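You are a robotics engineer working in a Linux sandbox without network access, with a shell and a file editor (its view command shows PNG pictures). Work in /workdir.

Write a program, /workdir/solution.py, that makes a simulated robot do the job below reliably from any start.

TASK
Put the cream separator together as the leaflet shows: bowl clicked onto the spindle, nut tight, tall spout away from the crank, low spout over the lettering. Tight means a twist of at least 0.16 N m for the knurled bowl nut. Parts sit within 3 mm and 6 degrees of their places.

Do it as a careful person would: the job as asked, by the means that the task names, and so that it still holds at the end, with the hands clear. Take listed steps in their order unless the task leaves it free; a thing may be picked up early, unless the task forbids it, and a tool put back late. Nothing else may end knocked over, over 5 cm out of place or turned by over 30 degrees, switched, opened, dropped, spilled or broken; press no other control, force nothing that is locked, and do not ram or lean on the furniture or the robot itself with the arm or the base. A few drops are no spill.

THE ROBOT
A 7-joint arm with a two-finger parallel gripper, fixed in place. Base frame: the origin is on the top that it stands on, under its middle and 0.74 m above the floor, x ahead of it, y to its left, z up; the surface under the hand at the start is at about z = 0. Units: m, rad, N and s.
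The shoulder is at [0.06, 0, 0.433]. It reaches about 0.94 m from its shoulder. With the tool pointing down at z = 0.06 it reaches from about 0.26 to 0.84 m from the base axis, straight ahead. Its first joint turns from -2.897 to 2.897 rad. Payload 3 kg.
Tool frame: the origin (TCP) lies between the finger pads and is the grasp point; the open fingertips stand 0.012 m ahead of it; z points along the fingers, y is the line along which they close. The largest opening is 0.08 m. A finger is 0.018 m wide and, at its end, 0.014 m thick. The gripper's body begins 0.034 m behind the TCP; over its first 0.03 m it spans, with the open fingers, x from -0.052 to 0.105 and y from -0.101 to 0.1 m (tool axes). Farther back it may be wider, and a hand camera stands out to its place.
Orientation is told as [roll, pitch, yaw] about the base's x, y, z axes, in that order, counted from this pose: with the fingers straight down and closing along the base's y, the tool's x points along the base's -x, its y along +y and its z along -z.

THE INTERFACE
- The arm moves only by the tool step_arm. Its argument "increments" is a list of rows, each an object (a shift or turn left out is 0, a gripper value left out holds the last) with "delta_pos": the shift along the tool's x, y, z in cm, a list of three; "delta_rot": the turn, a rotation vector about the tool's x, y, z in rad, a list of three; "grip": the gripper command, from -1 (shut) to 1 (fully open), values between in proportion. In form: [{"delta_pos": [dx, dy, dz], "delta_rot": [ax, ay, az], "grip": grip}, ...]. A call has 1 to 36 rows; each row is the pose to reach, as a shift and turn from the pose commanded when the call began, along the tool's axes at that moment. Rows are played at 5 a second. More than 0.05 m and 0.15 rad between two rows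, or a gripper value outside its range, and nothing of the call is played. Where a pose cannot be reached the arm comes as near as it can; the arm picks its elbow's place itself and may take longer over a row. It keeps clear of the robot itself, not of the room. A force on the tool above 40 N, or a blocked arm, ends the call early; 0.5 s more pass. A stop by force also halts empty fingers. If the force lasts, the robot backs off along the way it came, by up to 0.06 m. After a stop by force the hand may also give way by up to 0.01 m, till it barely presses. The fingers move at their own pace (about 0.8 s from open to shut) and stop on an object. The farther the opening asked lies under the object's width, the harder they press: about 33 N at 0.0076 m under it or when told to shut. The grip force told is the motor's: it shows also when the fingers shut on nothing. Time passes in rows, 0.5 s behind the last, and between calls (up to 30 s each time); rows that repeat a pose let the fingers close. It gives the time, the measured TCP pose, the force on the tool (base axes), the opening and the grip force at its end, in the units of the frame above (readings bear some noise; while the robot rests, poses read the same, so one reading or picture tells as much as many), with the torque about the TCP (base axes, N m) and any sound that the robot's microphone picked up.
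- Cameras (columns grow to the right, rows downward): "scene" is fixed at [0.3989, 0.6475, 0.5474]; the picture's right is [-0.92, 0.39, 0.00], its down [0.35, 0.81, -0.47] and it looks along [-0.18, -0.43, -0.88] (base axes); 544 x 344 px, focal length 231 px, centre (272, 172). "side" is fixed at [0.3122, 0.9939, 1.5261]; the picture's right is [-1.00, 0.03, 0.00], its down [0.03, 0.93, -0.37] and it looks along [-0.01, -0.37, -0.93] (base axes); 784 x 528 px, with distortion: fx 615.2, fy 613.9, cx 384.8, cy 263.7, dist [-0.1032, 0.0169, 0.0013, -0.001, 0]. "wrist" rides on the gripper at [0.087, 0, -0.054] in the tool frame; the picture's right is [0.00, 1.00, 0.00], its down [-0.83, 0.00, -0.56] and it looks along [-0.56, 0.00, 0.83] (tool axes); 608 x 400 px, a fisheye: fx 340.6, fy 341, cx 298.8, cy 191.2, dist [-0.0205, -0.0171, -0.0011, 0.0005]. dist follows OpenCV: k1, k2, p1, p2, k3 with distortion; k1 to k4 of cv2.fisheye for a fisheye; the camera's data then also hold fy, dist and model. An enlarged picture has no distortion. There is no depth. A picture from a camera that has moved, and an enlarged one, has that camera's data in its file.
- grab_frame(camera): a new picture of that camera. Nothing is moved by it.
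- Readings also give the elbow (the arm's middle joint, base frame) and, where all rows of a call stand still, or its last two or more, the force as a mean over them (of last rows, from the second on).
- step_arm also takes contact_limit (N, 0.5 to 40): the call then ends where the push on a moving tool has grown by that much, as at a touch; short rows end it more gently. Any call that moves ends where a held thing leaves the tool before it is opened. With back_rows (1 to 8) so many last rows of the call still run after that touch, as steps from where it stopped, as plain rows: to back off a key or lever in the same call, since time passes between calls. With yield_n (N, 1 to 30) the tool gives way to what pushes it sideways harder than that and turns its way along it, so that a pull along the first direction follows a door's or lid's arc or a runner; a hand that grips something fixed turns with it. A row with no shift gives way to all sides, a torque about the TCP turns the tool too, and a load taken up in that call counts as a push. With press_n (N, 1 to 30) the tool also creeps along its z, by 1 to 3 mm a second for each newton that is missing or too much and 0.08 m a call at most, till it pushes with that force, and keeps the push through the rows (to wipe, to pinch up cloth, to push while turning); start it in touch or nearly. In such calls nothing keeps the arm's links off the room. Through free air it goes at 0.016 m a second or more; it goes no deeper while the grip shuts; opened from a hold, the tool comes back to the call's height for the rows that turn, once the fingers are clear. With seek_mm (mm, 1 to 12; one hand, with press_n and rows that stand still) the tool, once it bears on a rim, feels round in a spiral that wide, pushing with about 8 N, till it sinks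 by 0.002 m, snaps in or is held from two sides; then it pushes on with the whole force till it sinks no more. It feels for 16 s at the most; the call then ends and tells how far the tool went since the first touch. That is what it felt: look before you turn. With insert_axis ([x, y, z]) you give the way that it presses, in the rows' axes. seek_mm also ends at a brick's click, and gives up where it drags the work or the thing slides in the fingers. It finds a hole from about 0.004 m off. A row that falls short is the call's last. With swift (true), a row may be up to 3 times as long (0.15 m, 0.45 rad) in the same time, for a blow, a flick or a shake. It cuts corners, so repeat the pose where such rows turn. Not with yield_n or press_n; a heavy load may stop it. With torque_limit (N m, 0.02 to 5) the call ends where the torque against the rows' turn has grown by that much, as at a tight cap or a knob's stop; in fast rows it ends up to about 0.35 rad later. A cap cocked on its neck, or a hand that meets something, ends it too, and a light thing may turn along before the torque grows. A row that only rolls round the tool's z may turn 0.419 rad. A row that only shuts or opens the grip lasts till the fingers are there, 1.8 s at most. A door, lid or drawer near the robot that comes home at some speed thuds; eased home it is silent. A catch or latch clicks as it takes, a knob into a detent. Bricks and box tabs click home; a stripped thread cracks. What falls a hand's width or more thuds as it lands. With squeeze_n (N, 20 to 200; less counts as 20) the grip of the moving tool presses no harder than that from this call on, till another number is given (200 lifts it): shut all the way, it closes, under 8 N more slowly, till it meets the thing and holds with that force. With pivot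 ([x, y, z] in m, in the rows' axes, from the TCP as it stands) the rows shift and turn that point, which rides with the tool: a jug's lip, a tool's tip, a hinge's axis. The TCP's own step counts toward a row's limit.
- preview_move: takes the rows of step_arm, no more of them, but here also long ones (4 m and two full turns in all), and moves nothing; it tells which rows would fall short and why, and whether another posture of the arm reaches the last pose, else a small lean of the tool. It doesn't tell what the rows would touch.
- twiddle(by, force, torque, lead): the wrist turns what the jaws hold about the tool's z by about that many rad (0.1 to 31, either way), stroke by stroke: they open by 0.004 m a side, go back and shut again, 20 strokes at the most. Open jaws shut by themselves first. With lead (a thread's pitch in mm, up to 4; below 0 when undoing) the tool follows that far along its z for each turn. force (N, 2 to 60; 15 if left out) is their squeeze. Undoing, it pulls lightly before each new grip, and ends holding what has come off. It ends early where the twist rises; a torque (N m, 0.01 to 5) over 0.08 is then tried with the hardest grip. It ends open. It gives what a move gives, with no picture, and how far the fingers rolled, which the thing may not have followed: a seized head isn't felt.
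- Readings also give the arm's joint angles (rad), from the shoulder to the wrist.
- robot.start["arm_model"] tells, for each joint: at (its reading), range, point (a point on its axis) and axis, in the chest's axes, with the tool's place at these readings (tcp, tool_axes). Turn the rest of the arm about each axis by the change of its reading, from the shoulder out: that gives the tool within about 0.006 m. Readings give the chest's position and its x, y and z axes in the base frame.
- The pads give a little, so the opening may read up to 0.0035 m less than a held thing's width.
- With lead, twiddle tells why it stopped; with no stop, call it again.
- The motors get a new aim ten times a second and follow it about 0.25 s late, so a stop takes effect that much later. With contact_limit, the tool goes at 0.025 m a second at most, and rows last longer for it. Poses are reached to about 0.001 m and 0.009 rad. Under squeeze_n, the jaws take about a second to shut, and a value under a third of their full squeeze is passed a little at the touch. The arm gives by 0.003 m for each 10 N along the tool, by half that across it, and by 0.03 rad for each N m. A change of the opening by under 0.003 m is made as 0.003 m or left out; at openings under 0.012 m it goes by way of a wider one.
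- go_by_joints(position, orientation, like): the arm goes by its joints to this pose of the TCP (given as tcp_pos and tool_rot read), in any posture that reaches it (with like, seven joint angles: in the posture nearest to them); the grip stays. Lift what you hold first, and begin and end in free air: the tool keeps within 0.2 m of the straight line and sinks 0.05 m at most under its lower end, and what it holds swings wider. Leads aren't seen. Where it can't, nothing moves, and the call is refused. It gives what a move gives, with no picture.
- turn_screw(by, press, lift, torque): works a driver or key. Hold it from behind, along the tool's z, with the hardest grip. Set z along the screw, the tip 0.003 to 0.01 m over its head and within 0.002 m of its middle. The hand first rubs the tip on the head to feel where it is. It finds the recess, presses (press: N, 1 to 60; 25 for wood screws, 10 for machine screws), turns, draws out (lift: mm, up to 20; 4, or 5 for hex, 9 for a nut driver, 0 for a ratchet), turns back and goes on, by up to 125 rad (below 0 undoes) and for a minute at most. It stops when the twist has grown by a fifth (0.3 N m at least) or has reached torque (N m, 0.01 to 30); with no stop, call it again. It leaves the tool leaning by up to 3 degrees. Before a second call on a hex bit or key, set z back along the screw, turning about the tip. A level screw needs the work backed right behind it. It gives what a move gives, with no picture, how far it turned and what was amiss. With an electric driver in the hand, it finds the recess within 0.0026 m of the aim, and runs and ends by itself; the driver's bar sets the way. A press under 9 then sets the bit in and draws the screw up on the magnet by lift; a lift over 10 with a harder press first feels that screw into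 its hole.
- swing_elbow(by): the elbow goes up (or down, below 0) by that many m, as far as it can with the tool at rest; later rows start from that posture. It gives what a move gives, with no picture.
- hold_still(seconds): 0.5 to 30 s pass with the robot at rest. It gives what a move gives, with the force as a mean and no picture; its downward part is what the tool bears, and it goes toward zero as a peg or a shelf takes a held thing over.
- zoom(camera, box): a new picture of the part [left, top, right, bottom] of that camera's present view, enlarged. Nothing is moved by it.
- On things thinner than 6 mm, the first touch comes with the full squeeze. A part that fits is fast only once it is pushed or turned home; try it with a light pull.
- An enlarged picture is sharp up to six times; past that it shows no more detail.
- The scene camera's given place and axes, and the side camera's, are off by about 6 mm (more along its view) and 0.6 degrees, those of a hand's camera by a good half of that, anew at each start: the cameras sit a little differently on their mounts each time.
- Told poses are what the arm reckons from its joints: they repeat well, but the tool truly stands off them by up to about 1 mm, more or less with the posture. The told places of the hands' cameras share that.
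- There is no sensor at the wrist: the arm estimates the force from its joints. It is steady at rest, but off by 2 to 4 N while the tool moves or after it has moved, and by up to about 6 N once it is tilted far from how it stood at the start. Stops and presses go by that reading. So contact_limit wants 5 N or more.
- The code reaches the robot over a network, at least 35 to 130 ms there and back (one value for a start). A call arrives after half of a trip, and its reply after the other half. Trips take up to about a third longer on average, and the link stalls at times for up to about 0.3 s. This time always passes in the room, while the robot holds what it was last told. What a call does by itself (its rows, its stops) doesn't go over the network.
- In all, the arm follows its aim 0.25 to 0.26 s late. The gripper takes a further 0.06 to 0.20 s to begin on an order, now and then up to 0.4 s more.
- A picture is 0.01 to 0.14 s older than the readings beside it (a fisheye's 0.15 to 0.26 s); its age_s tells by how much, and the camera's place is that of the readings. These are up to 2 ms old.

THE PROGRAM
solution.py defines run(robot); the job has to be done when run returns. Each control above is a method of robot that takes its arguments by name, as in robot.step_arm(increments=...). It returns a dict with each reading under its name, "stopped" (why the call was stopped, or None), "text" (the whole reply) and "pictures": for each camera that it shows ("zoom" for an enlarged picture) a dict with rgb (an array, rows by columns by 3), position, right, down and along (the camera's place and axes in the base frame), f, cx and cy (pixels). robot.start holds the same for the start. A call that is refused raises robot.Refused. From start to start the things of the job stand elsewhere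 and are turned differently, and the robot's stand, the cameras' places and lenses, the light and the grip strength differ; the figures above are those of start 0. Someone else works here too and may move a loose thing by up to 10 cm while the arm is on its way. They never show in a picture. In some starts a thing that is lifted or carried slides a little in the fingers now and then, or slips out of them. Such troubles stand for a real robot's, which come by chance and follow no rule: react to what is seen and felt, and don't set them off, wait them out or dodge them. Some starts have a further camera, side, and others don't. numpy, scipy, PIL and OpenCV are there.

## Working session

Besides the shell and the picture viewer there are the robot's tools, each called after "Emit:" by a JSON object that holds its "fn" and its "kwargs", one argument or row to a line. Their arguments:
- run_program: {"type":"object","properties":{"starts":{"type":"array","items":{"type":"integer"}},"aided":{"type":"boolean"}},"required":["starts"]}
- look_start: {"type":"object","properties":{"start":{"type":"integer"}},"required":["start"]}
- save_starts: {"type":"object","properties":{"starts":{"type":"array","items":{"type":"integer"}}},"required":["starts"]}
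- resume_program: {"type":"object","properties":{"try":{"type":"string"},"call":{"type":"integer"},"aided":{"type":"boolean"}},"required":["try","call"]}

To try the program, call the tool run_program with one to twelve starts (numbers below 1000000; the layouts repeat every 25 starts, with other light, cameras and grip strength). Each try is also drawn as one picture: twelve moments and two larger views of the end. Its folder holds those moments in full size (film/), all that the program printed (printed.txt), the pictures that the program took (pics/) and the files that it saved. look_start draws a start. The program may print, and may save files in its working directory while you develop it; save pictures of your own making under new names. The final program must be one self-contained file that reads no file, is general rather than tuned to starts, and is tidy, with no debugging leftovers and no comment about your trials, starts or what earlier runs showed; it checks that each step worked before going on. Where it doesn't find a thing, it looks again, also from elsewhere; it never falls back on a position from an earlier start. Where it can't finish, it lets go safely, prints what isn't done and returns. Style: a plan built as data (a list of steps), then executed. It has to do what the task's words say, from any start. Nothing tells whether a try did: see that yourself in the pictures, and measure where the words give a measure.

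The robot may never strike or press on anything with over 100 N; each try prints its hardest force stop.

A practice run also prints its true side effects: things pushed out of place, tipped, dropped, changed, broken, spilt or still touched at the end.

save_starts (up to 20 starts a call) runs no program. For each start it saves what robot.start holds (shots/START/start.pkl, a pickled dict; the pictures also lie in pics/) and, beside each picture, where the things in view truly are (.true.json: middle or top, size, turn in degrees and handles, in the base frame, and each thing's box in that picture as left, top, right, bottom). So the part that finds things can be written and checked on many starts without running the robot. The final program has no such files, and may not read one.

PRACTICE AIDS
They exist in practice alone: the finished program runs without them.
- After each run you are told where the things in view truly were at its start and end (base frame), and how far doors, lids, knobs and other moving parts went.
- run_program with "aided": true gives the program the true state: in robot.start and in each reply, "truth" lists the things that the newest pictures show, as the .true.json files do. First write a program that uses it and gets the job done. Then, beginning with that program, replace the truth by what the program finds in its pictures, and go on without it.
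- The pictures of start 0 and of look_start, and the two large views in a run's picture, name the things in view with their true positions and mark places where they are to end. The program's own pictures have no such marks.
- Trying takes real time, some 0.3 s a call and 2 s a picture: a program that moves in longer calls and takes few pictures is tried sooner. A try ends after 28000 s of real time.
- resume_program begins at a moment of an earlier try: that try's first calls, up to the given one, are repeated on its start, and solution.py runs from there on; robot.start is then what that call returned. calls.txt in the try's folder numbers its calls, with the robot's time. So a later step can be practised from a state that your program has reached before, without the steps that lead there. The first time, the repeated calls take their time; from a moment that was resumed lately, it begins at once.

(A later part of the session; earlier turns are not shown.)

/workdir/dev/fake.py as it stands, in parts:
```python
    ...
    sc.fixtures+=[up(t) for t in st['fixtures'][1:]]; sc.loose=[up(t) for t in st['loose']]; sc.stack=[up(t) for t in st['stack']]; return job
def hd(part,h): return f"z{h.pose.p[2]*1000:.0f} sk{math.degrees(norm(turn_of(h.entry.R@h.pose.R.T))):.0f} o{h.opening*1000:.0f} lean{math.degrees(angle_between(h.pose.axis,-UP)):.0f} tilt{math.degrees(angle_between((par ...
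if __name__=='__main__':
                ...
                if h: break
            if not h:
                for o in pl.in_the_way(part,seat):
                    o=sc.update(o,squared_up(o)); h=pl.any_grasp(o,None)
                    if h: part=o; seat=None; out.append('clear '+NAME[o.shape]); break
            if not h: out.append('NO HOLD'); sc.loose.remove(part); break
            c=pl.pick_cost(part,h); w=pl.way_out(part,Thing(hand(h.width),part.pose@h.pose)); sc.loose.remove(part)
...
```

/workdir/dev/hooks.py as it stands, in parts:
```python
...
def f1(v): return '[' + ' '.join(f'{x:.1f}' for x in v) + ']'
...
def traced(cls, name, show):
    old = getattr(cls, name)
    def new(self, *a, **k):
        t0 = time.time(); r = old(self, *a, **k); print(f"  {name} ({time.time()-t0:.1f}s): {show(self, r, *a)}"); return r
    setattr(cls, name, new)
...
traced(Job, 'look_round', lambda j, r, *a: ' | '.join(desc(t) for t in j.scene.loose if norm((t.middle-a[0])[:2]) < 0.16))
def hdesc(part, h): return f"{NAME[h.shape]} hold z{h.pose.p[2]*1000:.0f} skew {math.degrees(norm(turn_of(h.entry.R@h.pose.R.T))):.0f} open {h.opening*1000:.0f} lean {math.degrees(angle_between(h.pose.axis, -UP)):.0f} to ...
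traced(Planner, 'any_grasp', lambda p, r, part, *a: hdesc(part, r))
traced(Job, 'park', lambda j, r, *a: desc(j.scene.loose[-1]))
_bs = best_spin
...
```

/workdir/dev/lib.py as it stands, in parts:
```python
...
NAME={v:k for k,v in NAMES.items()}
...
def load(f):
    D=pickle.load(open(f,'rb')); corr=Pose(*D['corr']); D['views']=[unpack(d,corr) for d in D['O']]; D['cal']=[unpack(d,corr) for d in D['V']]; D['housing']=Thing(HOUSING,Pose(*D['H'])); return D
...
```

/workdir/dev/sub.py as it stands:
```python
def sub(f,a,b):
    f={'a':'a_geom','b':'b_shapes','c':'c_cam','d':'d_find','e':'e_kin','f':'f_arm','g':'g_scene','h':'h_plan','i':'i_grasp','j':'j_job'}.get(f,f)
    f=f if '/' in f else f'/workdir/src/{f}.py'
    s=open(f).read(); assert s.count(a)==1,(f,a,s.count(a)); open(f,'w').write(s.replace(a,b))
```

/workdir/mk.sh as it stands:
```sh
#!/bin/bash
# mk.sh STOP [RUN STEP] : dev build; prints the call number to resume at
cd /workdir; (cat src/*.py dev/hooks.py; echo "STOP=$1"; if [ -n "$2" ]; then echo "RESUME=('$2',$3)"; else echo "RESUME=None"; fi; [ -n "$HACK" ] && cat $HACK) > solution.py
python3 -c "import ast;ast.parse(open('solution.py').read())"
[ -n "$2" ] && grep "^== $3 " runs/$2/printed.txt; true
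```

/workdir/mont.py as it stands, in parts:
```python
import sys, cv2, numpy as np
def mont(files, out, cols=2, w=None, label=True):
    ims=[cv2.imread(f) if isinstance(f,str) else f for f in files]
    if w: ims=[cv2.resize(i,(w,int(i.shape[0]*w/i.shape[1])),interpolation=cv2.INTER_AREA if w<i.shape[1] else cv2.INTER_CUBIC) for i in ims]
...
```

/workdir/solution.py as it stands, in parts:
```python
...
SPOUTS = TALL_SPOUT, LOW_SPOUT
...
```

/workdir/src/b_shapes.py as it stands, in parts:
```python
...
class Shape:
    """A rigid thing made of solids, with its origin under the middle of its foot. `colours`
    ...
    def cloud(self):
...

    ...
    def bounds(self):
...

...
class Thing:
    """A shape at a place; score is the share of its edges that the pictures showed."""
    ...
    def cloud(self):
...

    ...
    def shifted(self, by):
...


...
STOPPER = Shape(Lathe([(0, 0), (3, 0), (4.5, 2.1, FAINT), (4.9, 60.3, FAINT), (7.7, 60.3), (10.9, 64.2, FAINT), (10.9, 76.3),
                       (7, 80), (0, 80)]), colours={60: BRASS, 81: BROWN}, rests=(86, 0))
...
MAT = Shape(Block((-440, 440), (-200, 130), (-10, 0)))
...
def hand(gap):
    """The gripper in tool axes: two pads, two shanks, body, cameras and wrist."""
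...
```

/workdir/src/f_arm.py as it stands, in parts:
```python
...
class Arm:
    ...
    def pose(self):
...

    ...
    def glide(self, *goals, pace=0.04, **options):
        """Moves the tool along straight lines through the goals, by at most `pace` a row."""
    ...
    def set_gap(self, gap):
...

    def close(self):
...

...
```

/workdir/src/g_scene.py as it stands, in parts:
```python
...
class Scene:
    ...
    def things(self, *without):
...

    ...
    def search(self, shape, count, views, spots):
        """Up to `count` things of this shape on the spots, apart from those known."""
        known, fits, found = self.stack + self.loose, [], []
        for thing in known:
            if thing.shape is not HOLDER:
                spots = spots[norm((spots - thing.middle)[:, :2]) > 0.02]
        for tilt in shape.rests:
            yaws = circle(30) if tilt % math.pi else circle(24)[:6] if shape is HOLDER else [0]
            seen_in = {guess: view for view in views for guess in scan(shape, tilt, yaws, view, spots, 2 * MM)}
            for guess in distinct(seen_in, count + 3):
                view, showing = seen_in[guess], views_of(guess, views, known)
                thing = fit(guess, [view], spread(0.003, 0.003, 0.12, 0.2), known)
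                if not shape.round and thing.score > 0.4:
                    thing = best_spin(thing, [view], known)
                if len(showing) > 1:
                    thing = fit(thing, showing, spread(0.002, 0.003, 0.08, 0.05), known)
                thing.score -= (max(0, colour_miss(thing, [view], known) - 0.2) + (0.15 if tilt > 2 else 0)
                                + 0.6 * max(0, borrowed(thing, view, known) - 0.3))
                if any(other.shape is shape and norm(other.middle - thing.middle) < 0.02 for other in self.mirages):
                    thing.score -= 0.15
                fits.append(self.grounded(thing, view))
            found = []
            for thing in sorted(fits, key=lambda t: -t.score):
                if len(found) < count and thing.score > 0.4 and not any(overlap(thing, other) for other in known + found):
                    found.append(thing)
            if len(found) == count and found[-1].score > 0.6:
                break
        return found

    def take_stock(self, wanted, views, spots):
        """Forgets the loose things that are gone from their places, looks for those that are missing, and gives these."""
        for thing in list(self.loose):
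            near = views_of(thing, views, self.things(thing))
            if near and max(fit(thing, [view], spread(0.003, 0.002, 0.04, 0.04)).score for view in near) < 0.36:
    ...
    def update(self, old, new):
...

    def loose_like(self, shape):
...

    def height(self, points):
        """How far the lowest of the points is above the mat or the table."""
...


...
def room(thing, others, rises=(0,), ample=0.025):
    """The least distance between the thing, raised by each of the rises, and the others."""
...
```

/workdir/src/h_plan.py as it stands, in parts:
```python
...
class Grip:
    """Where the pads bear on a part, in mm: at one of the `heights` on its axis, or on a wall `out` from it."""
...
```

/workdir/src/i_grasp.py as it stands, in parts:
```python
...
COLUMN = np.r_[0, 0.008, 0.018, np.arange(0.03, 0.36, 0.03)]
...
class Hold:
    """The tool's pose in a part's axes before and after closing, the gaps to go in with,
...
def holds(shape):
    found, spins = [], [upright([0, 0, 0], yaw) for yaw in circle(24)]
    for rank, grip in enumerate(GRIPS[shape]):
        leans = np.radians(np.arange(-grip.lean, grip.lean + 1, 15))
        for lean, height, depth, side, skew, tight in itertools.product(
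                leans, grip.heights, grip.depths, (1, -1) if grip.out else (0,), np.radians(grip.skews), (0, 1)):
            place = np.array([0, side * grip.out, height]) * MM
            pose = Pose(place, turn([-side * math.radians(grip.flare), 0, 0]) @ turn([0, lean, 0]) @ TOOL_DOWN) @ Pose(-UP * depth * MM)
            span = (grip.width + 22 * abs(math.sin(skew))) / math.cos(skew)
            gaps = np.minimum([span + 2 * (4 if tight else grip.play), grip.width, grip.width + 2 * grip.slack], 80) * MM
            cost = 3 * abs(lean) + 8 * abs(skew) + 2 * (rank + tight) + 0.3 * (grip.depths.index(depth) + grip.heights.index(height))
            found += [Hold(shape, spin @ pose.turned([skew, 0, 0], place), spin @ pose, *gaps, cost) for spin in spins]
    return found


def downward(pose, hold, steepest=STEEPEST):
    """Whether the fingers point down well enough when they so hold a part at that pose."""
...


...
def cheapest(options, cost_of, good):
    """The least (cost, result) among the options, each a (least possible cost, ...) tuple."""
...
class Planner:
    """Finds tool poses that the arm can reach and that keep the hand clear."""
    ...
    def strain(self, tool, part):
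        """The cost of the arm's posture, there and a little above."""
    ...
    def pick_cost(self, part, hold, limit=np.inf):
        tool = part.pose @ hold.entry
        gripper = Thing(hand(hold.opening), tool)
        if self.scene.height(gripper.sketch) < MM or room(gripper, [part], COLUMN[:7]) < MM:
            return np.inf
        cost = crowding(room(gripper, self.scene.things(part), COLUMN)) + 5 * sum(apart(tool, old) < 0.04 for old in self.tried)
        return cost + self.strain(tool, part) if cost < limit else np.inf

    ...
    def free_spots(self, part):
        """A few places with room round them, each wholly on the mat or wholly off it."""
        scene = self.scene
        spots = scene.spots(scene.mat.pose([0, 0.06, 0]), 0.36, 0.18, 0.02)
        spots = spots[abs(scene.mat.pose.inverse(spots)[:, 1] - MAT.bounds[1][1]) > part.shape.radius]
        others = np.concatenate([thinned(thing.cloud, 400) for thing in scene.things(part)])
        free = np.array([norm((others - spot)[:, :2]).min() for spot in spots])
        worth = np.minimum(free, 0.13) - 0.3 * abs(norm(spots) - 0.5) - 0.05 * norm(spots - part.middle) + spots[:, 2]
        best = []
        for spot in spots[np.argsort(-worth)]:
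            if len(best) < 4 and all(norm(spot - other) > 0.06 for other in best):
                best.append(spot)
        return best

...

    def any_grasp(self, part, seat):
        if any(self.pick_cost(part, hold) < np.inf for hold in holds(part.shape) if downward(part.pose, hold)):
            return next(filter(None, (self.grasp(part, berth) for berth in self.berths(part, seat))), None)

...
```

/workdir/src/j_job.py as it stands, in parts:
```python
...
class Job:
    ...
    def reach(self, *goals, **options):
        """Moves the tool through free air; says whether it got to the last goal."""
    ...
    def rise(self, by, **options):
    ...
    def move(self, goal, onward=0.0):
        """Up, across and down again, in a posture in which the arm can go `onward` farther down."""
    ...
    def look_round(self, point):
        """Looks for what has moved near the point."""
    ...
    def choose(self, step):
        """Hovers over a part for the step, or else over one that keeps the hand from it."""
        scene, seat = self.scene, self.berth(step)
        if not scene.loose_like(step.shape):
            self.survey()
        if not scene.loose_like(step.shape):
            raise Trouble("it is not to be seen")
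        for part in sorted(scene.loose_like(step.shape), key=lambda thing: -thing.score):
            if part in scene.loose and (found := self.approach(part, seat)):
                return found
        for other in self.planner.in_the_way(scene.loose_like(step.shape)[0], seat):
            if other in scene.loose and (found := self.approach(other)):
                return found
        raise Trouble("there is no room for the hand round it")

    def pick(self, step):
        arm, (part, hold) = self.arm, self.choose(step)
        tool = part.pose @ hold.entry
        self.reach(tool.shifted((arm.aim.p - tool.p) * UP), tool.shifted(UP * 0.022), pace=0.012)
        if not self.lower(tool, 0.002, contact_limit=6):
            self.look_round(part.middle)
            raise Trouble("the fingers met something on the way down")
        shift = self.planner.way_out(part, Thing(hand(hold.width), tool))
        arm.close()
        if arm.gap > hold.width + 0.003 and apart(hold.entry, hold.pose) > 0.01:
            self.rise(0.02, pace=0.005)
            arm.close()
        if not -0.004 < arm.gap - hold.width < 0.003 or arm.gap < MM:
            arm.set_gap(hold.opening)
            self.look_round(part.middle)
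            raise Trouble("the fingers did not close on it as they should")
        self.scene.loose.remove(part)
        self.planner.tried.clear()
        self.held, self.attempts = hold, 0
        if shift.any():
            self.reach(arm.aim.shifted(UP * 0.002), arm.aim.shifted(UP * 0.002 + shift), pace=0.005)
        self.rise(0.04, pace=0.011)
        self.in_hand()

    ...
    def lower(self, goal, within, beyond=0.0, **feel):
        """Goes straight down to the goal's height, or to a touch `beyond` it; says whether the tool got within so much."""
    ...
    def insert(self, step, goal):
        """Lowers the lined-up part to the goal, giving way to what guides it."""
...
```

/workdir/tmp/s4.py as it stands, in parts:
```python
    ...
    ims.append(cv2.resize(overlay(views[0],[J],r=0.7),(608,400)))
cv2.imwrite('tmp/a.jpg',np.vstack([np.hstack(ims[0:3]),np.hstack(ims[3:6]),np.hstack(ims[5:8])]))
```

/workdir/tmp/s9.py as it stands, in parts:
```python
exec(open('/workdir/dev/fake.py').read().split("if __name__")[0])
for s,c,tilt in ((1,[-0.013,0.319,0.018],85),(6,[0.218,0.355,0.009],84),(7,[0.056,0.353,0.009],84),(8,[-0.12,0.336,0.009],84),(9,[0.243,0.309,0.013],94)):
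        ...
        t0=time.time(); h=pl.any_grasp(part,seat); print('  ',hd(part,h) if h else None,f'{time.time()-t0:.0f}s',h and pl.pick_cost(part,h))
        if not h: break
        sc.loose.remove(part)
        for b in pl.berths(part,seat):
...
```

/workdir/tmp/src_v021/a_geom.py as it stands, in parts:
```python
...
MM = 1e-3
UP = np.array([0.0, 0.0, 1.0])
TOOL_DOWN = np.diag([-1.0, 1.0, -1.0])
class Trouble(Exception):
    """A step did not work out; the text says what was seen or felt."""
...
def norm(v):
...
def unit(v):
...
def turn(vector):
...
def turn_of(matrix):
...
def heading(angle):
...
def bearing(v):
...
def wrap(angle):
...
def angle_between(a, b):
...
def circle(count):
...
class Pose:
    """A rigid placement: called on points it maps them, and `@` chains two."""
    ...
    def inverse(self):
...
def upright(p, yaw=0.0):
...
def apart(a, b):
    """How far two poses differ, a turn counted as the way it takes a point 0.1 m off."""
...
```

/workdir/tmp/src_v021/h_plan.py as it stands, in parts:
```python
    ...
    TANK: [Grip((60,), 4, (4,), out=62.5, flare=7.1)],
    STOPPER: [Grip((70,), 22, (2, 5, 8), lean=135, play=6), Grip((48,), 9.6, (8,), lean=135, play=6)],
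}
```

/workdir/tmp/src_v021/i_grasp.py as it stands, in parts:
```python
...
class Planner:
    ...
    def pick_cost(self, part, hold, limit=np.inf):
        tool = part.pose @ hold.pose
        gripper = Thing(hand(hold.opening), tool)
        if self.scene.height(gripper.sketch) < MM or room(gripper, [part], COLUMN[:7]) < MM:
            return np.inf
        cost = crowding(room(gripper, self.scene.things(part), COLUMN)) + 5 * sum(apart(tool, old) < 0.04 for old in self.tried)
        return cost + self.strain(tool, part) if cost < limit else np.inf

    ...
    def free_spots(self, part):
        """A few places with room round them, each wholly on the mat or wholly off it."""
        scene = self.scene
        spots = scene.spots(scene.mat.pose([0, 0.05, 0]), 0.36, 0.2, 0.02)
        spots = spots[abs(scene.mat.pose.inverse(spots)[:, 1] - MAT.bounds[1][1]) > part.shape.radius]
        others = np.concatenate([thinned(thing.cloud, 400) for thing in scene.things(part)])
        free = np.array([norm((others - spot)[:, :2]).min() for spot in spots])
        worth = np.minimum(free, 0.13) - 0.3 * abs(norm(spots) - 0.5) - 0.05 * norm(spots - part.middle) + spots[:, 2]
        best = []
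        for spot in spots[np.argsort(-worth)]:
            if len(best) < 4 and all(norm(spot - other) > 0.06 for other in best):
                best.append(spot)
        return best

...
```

```bash
cd /workdir && cp tmp/src_v021/i_grasp.py tmp/src_v021/h_plan.py src/ && python3 - <<'EOF'
import sys; sys.path.insert(0,'dev')
from sub import sub
sub('h','''    STOPPER: [Grip((70,), 22, (2, 5, 8), lean=135, play=6), Grip((48,), 9.6, (8,), lean=135, play=6)],
''','''    STOPPER: [Grip((70, 75), 22, (3, 6, 9), lean=135, play=6), Grip((46, 25), 9.6, (8.5,), lean=135, play=6)],
''')
sub('j',"                tool = part.pose @ hold.entry\n                planner.tried","                tool = part.pose @ hold.pose\n                planner.tried")
sub('j',"tool = part.pose @ hold.entry","tool = part.pose @ hold.pose")
sub('j','''        if arm.gap > hold.width + 0.003 and apart(hold.entry, hold.pose) > 0.01:
            self.rise(0.02, pace=0.005)
            arm.close()
''','')
sub('i','''        spots = scene.spots(scene.mat.pose([0, 0.05, 0]), 0.36, 0.2, 0.02)
        spots = spots[abs(scene.mat.pose.inverse(spots)[:, 1] - MAT.bounds[1][1]) > part.shape.radius]
''','''        spots = scene.spots(scene.mat.pose([0, 0.06, 0]), 0.36, 0.18, 0.02)
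        spots = spots[abs(scene.mat.pose.inverse(spots)[:, 1] - MAT.bounds[1][1]) > part.shape.radius]
        brink = np.maximum(0, -0.04 - scene.mat.pose.inverse(spots)[:, 1])
''')
sub('i',"worth = np.minimum(free, 0.13) - 0.3 * abs(norm(spots) - 0.5) - 0.05 * norm(spots - part.middle) + spots[:, 2]",
 "worth = np.minimum(free, 0.13) - 0.3 * (abs(norm(spots) - 0.5) + brink) - 0.05 * norm(spots - part.middle) + spots[:, 2]")
sub('i','''    def any_grasp(self, part, seat):
        if any(self.pick_cost(part, hold) < np.inf for hold in holds(part.shape) if downward(part.pose, hold)):
            return''','''    def within_reach(self, part, limit=np.inf):
        return any(self.pick_cost(part, hold) < limit for hold in holds(part.shape) if downward(part.pose, hold))

    def any_grasp(self, part, seat):
        if self.within_reach(part):
            return''')
open('src/i_grasp.py','a').write('''
    def pusher(self, part, push):
        """The tool's pose from which the shut fingers can make that push, or None."""
        scene, way, others = self.scene, unit(push), self.scene.things(part)
        for lift, lean, yaw in itertools.product((0.002, 0.012), (0, -0.2, 0.2), circle(4)):
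            R = turn(way * lean) @ turn(UP * (bearing(way) + yaw)) @ TOOL_DOWN
            tips = Thing(Shape(*hand(0).solids[:2]), Pose(R=R)).sketch
            level = part.cloud[:, 2].min() + lift
            met = part.cloud[part.cloud[:, 2] > level + 0.003]
            if not len(met):
                break
            behind = met[met @ way < (met @ way).min() + 0.003].mean(0) - way * ((tips @ way).max() + 0.008)
            start = Thing(hand(0), Pose([*behind[:2], level - tips[:, 2].min()], R))
            track = [start.shifted((push + 0.008 * way) * share) for share in np.linspace(0, 1, 5)]
            if (all(scene.height(at.sketch) > MM and room(at, others, COLUMN) > 3 * MM for at in track)
                    and all(self.strain(at.pose, part) < 4 for at in track[::4])):
                return start.pose
        return None

    def shove(self, part):
        """The tool's first and last pose for a push after which the part could be taken, or None."""
        others = self.scene.things(part)
        enough = min(0, room(part, others)) - 4 * MM

        def cost_of(push, limit):
            stations = [part.shifted(push * share) for share in np.linspace(0.2, 1, 5)]
            start = all(room(at, others) > enough and self.scene.height(at.sketch) > -4 * MM
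                        for at in stations) and self.pusher(part, push)
            self.scene.loose.remove(part)
            freed = start and self.within_reach(stations[-1], 5)
            self.scene.loose.append(part)
            return (0, (start, start.shifted(push + 0.008 * unit(push)))) if freed else (np.inf, None)

        pushes = [length * heading(bearing(part.pose.axis) + angle) for length in (0.03, 0.05, 0.07, 0.1) for angle in circle(24)]
        return cheapest([(norm(push) + 0.05 * abs(np.cross(unit(push), part.pose.axis)[2]), push) for push in pushes], cost_of, 1)[1]
''')
sub('j','''        raise Trouble("there is no room for the hand round it")
''','''        self.shove(scene.loose_like(step.shape)[0])
        raise Trouble("there was no room for the hand round it")

    def shove(self, part):
        """Pushes the part gently out of a corner, if there is a way."""
        start, end = self.planner.shove(part) or (None, None)
        if start:
            self.arm.set_gap(0)
            self.move(start.shifted(UP * 0.03), 0.03)
            if self.lower(start, 0.002, contact_limit=6):
                self.glide(end, contact_limit=8, pace=0.005)
                self.reach(self.arm.aim.shifted(0.004 * unit(start.p - end.p)))
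            self.scene.loose.remove(part)
            self.look_round(part.middle + (end.p - start.p) / 2)
''')
sub('/workdir/dev/hooks.py'," skew {math.degrees(norm(turn_of(h.entry.R@h.pose.R.T))):.0f}","")
sub('/workdir/dev/hooks.py',"traced(Job, 'park'","traced(Planner, 'shove', lambda p, r, part: r and f\"from {f1(p.scene.mat.pose.inverse(r[0].p)*1000)} to {f1(p.scene.mat.pose.inverse(r[1].p)*1000)}\")\ntraced(Job, 'park'")
sub('/workdir/dev/fake.py'," sk{math.degrees(norm(turn_of(h.entry.R@h.pose.R.T))):.0f}","")
sub('/workdir/tmp/s9.py',"        if not h: break\n","""        if not h:
            r=pl.shove(part); print('   at',F.inverse(part.pose([[0,0,0],[0,0,0.07]]))*1000,'shove',r and (F.inverse(r[0].p)*1000,F.inverse(r[1].p)*1000,math.degrees(angle_between(r[0].axis,-UP))),f'{time.time()-t0:.0f}s')
            if not r: break
            d=r[1].p-r[0].p; part=sc.update(part,part.shifted(d-0.008*unit(d))); continue
""")
EOF
(python3 tmp/s9.py 1 6 9 > tmp/o1.txt 2>&1 & python3 tmp/s9.py 7 8 > tmp/o2.txt 2>&1; wait); cat tmp/o1.txt tmp/o2.txt
```

```text
1 room to leaflet 0.025 holder 0.0008953376941332261 dir 166.52122581923777
   None 3s None
   at [[244.721 122.394   4.991]
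 [175.322 115.574  11.092]] shove (array([149.65 ,  97.475,  25.549]), array([180.543, 119.603,  25.549]), 11.459155902799806) 6s
   z25 o22 lean90 tilt5 7s 1.7730523189734824
   park [395.296  38.613   6.122] 9s
   z76 o34 lean45 tilt41 1s 0.3049595321214469
   seat 1.087462548217132
6 room to leaflet -0.002768372675112693 holder 0.025 dir 155.12181364056804
   None 1s None
   at [[213.83  154.893  -6.142]
 [147.185 175.015   1.175]] shove None 10s
9 room to leaflet 0.025 holder 0.025 dir 25.975740382129814
   z27 o18 lean75 tilt24 2s 1.8750111048800429
   park [-342.493   -4.143   11.973] 4s
   z72 o34 lean45 tilt41 0s 0.09468192523290919
   seat 1.0132368014605753
7 room to leaflet -0.002428861761944239 holder 0.025 dir 13.051111635764046
   None 1s None
   at [[142.21  134.875  -5.924]
 [208.942 154.708   1.393]] shove None 3s
8 room to leaflet 0.0006944985522129337 holder 0.025 dir -81.0880738481452
   z74 o34 lean60 tilt24 1s 0.5920444690056822
   seat 1.7875707310403777
```

```bash
cd /workdir && sed '/for it in range(3)/,$d' tmp/s9.py > tmp/s10.py && cat >> tmp/s10.py <<'EOF'
    others=sc.things(part); enough=min(0, room(part, others)) - 4 * MM
    for length in (0.05,0.1):
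      for a in circle(24):
        push=length*heading(bearing(part.pose.axis)+a); stations=[part.shifted(push*k) for k in np.linspace(0.2,1,5)]
        if not all(room(at, others) > enough and sc.height(at.sketch) > -4 * MM for at in stations): continue
        st=pl.pusher(part,push); sc.loose.remove(part); fr=pl.within_reach(stations[-1],5),pl.within_reach(stations[-1]); sc.loose.append(part)
        print('  ',length,round(math.degrees(wrap(bearing(push)-F.yaw))),st is not None,fr,F.inverse(stations[-1].pose([0,0,0.07]))*1000)
EOF
python3 tmp/s10.py 6 7
```

```text
6 room to leaflet -0.002768372675112693 holder 0.025 dir 155.12181364056804
   0.05 163 True (False, False) [ 99.319 189.467   1.175]
   0.05 -167 False (False, False) [ 98.506 163.598   1.175]
   0.05 -152 False (False, False) [103.12  151.388   1.175]
   0.05 -32 False (False, False) [189.68  148.667   1.175]
   0.05 -17 False (False, False) [195.051 160.563   1.175]
   0.05 -2 False (False, False) [197.16  173.444   1.175]
   0.05 103 False (False, False) [135.768 223.694   1.175]
   0.1 163 False (False, False) [ 51.453 203.919   1.175]
   0.1 178 True (False, False) [ 47.235 178.157   1.175]
   0.1 -167 False (False, False) [ 49.827 152.181   1.175]
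   0.1 -17 False (False, False) [242.917 146.111   1.175]
   0.1 -2 False (False, False) [247.136 171.873   1.175]
   0.1 58 False (False, False) [199.881 260.004   1.175]
   0.1 73 False (False, False) [176.089 270.747   1.175]
   0.1 88 False (False, False) [150.327 274.966   1.175]
   0.1 103 False (False, False) [124.351 272.373   1.175]
   0.1 118 False (False, False) [ 99.931 263.146   1.175]
   0.1 133 False (False, False) [ 78.731 247.912   1.175]
7 room to leaflet -0.002428861761944239 holder 0.025 dir 13.051111635764046
   0.05 32 False (False, False) [251.55  180.871   1.393]
   0.05 -178 False (False, False) [158.96  153.354   1.393]
   0.05 2 False (False, False) [258.923 156.062   1.393]
   0.1 32 False (False, False) [294.159 207.034   1.393]
   0.1 62 False (False, False) [256.578 242.632   1.393]
   0.1 77 False (False, False) [232.199 251.966   1.393]
   0.1 92 False (False, False) [206.234 254.671   1.393]
   0.1 107 False (False, False) [180.454 250.564   1.393]
   0.1 122 False (False, False) [156.615 239.925   1.393]
   0.1 -178 False (False, False) [108.978 152.      1.393]
   0.1 2 False (False, False) [308.905 157.415   1.393]
```

```bash
cd /workdir && python3 - <<'EOF'
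import sys; sys.path.insert(0,'dev')
from sub import sub
sub('h','''Grip((46, 25), 9.6, (8.5,), lean=135, play=6)],
''','''Grip((46, 25), 9.6, (8.5,), lean=135, play=6),
              Grip((73,), 24.8, (3, 6, 9), lean=135, out=1.4, flare=25, play=5),
              Grip((75,), 24.4, (3, 6, 9), lean=135, out=5, flare=45, play=5)],
''')
sub('i','''    found = []
    for rank, grip in enumerate(GRIPS[shape]):
        leans = np.radians(np.arange(-grip.lean, grip.lean + 1, 15))
        for spin, lean, height, depth, side, tight in itertools.product(
                circle(24), leans, grip.heights, grip.depths, (1, -1) if grip.out else (0,), (0, 1)):
            place = turn(UP * spin) @ [0, side * grip.out, height]
            R = turn(UP * spin) @ turn([-side * math.radians(grip.flare), 0, 0]) @ turn([0, lean, 0]) @ TOOL_DOWN
            gaps = np.minimum(grip.width + 2 * np.array([4 if tight else grip.play, 0, grip.slack]), 80) * MM
            cost = 3 * abs(lean) + 2 * (rank + tight) + 0.3 * (grip.depths.index(depth) + grip.heights.index(height))
            found.append(Hold(shape, Pose((place - depth * R[:, 2]) * MM, R), *gaps, cost))
    return found
''','''    found, spins = [], [upright([0, 0, 0], yaw) for yaw in circle(24)]
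    for rank, grip in enumerate(GRIPS[shape]):
        leans = np.radians(np.arange(-grip.lean, grip.lean + 1, 15))
        for lean, height, depth, side in itertools.product(leans, grip.heights, grip.depths, (1, -1) if grip.out else (0,)):
            R = turn([-side * math.radians(grip.flare), 0, 0]) @ turn([0, lean, 0]) @ TOOL_DOWN
            pose = Pose(([0, side * grip.out, height] - depth * R[:, 2]) * MM, R)
            if room(Thing(hand((grip.width + 4) * MM), pose), [Thing(shape, Pose())]) < MM / 2 and not shape in SPOUTS:
                continue
            for tight in (0, 1):
                gaps = np.minimum(grip.width + 2 * np.array([4 if tight else grip.play, 0, grip.slack]), 80) * MM
                cost = 3 * abs(lean) + 2 * (rank + tight) + 0.3 * (grip.depths.index(depth) + grip.heights.index(height))
                found += [Hold(shape, spin @ pose, *gaps, cost) for spin in spins]
    return found
''')
sub('i',"stations = [part.shifted(push * share) for share in np.linspace(0.2, 1, 5)]","stations = [part.shifted(push * share) for share in np.linspace(0.1, 1, 10)]")
sub('i',"for length in (0.03, 0.05, 0.07, 0.1) for angle in circle(24)]","for length in (0.03, 0.05, 0.075, 0.1, 0.13) for angle in circle(36)]")
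EOF
cat > tmp/s11.py <<'EOF'
exec(open('/workdir/dev/lib.py').read())
for sh in GRIPS:
    H=holds(sh); full=sum(len(np.arange(-g.lean,g.lean+1,15))*len(g.heights)*len(g.depths)*(2 if g.out else 1)*48 for g in GRIPS[sh])
    print(NAME[sh],len(H),full,sorted({round(math.degrees(angle_between(h.pose.axis,-UP))) for h in H})[:12])
EOF
python3 tmp/s11.py; (python3 tmp/s9.py 1 6 9 > tmp/o1.txt 2>&1 & python3 tmp/s9.py 7 8 > tmp/o2.txt 2>&1; wait); cat tmp/o1.txt tmp/o2.txt
```

```text
bowl bottom 1920 3648 [0, 15, 30, 45, 60, 75, 90, 105, 120]
copper distributor 144 144 [0, 15]
skimming disc 144 144 [0, 15]
brass top disc 144 144 [0, 15]
bowl hood 1296 2880 [0, 15, 45, 60, 75, 90, 105, 120, 135]
nut 2160 2160 [0, 15, 30, 45, 60, 75, 90, 105]
tall milk spout 288 288 [0, 15]
low cream spout 288 288 [0, 15]
float chamber 144 144 [0, 15]
copper float 144 144 [0, 15]
milk tank 288 288 [7, 17]
tank stopper 17520 18240 [0, 15, 25, 29, 30, 38, 45, 47, 50, 52, 60, 63]
1 room to leaflet 0.025 holder 0.0008953376941332261 dir 166.52122581923777
   z73 o35 lean90 tilt5 14s 2.6303508151188417
   park [372.556 -23.072   6.122] 17s
   z79 o35 lean50 tilt41 1s 0.7203313781883716
   seat 1.2649348683663175
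6 room to leaflet -0.002768372675112693 holder 0.025 dir 155.12181364056804
   None 3s None
   at [[213.83  154.893  -6.142]
 [147.185 175.015   1.175]] shove None 34s
9 room to leaflet 0.025 holder 0.025 dir 25.975740382129814
   z75 o35 lean76 tilt19 3s 0.14262262851989804
   park [-342.493   -4.143    6.122] 6s
   z76 o34 lean45 tilt41 0s 0.09468669002254503
   seat 1.0137259036744566
7 room to leaflet -0.002428861761944239 holder 0.025 dir 13.051111635764046
   None 2s None
   at [[142.21  134.875  -5.924]
 [208.942 154.708   1.393]] shove None 4s
8 room to leaflet 0.0006944985522129337 holder 0.025 dir -81.0880738481452
   z74 o34 lean60 tilt24 1s 0.5920444690056822
   seat 1.7875707310403777
```

```bash
cd /workdir && python3 - <<'EOF'
import sys; sys.path.insert(0,'dev')
from sub import sub
sub('i',"if room(Thing(hand((grip.width + 4) * MM), pose), [Thing(shape, Pose())]) < MM / 2 and not shape in SPOUTS:","if shape.round and room(Thing(hand((grip.width + 4) * MM), pose), [Thing(shape, Pose())]) < MM / 2:")
EOF
cat > tmp/s12.py <<'EOF'
exec(open('/workdir/dev/lib.py').read())
import json
ims=[]
for s in (6,7,10,11,12,13,14,15,16,17,18,19):
    p=f'/workdir/shots/{s}/pics/000_scene'; 
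    for cam in ('side','scene'):
        p=f'/workdir/shots/{s}/pics/000_{cam}'
        try: d=json.load(open(p+'.true.json'))
        except Exception: continue
        d=d if isinstance(d,list) else d.get('things',d); x=[x for x in d if 'stopper' in x['name']]
        if x: break
    if not x: print(s,'none'); continue
    b=[v for k,v in x[0].items() if 'box' in k][0]; im=cv2.imread(p+'.png'); u,v=(b[0]+b[2])/2,(b[1]+b[3])/2; k=3.2 if cam=='side' else 3.5
    im=cv2.warpAffine(im,np.float32([[k,0,225-k*u],[0,k,200-k*v]]),(450,400),flags=cv2.INTER_CUBIC); cv2.putText(im,f"s{s} {cam} t{x[0]['tilt']}",(4,20),0,0.7,(0,255,255),2); cv2.circle(im,(225,200),4,(0,0,255),1); ims.append(im)
while len(ims)%4: ims.append(ims[0]*0)
cv2.imwrite('tmp/a.jpg',np.vstack([np.hstack(ims[i:i+4]) for i in range(0,len(ims),4)]))
EOF
python3 tmp/s12.py
```

```text
(no output)
```

View /workdir/tmp/a.jpg

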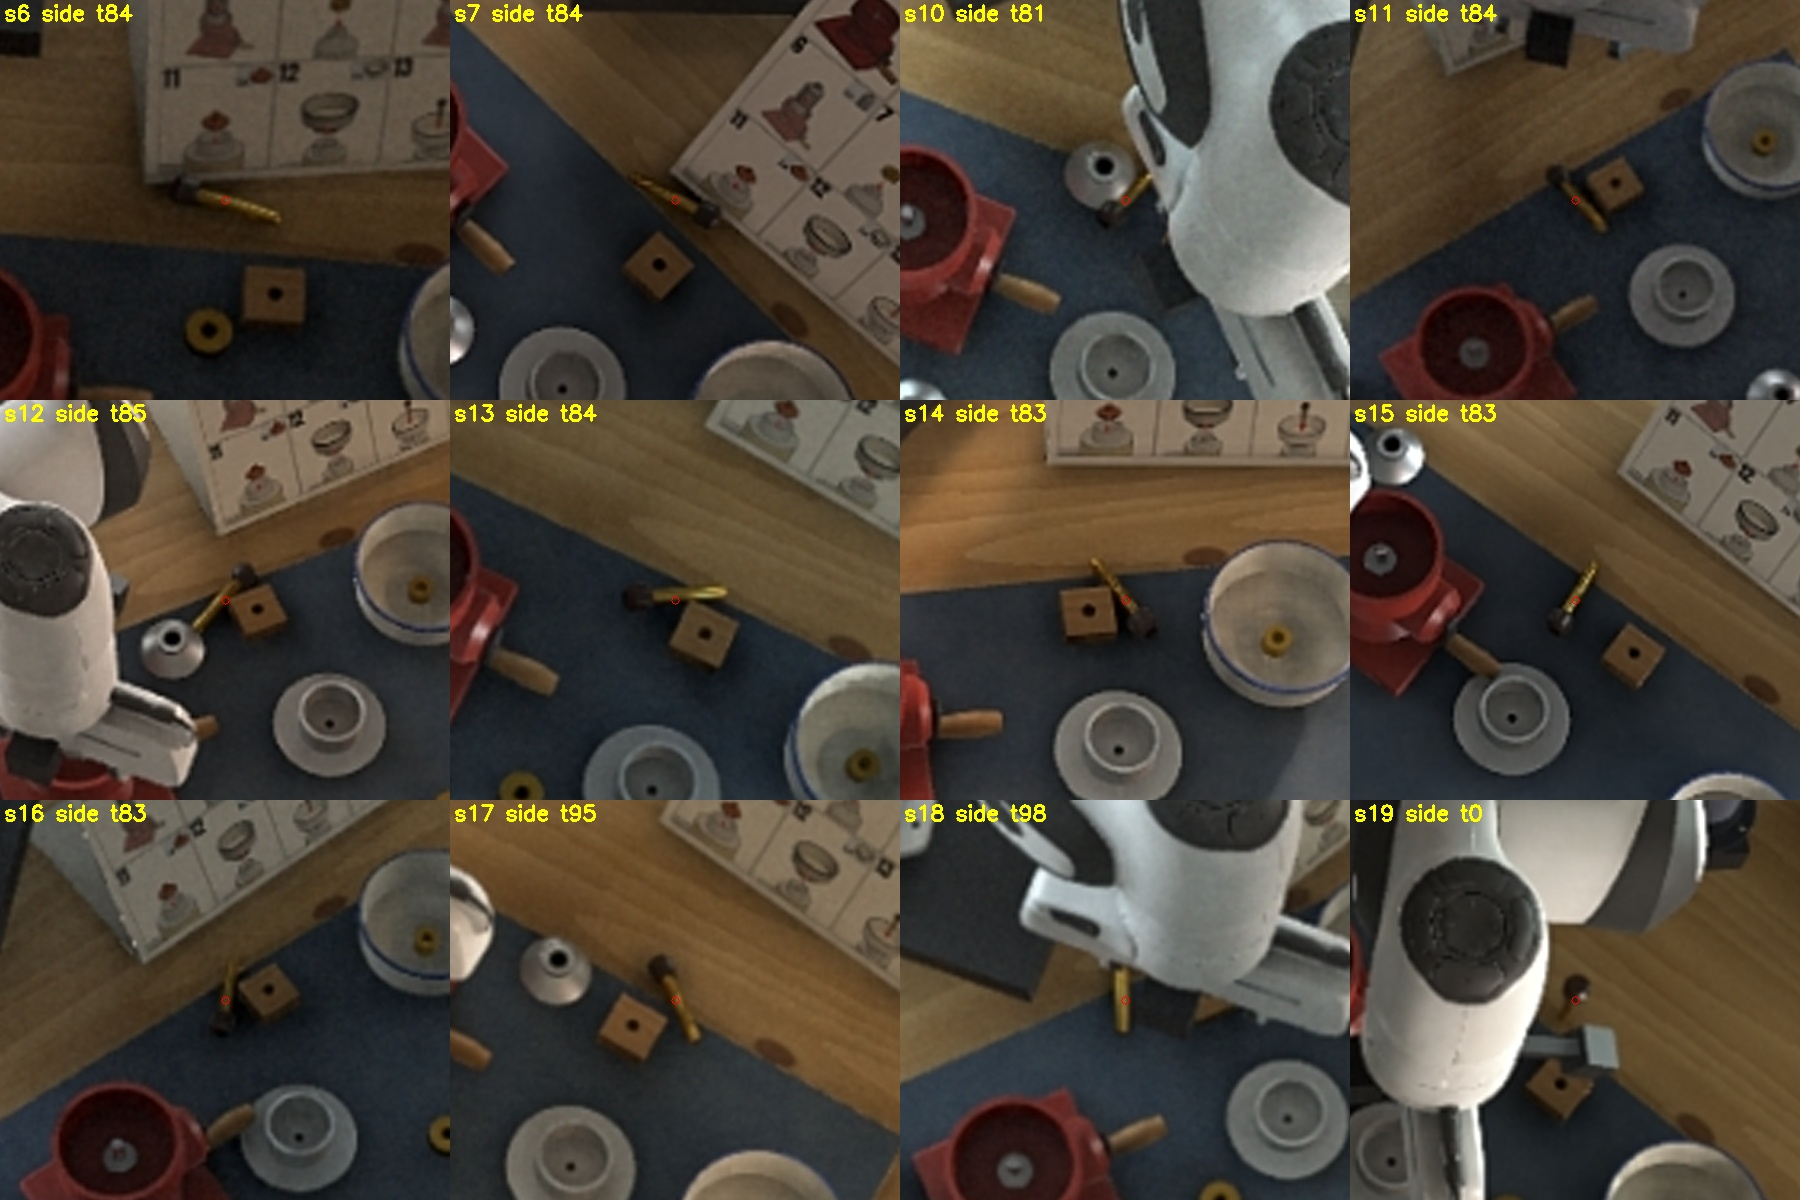

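```bash
cd /workdir
./mk.sh 99
```

```text
(no output)
```

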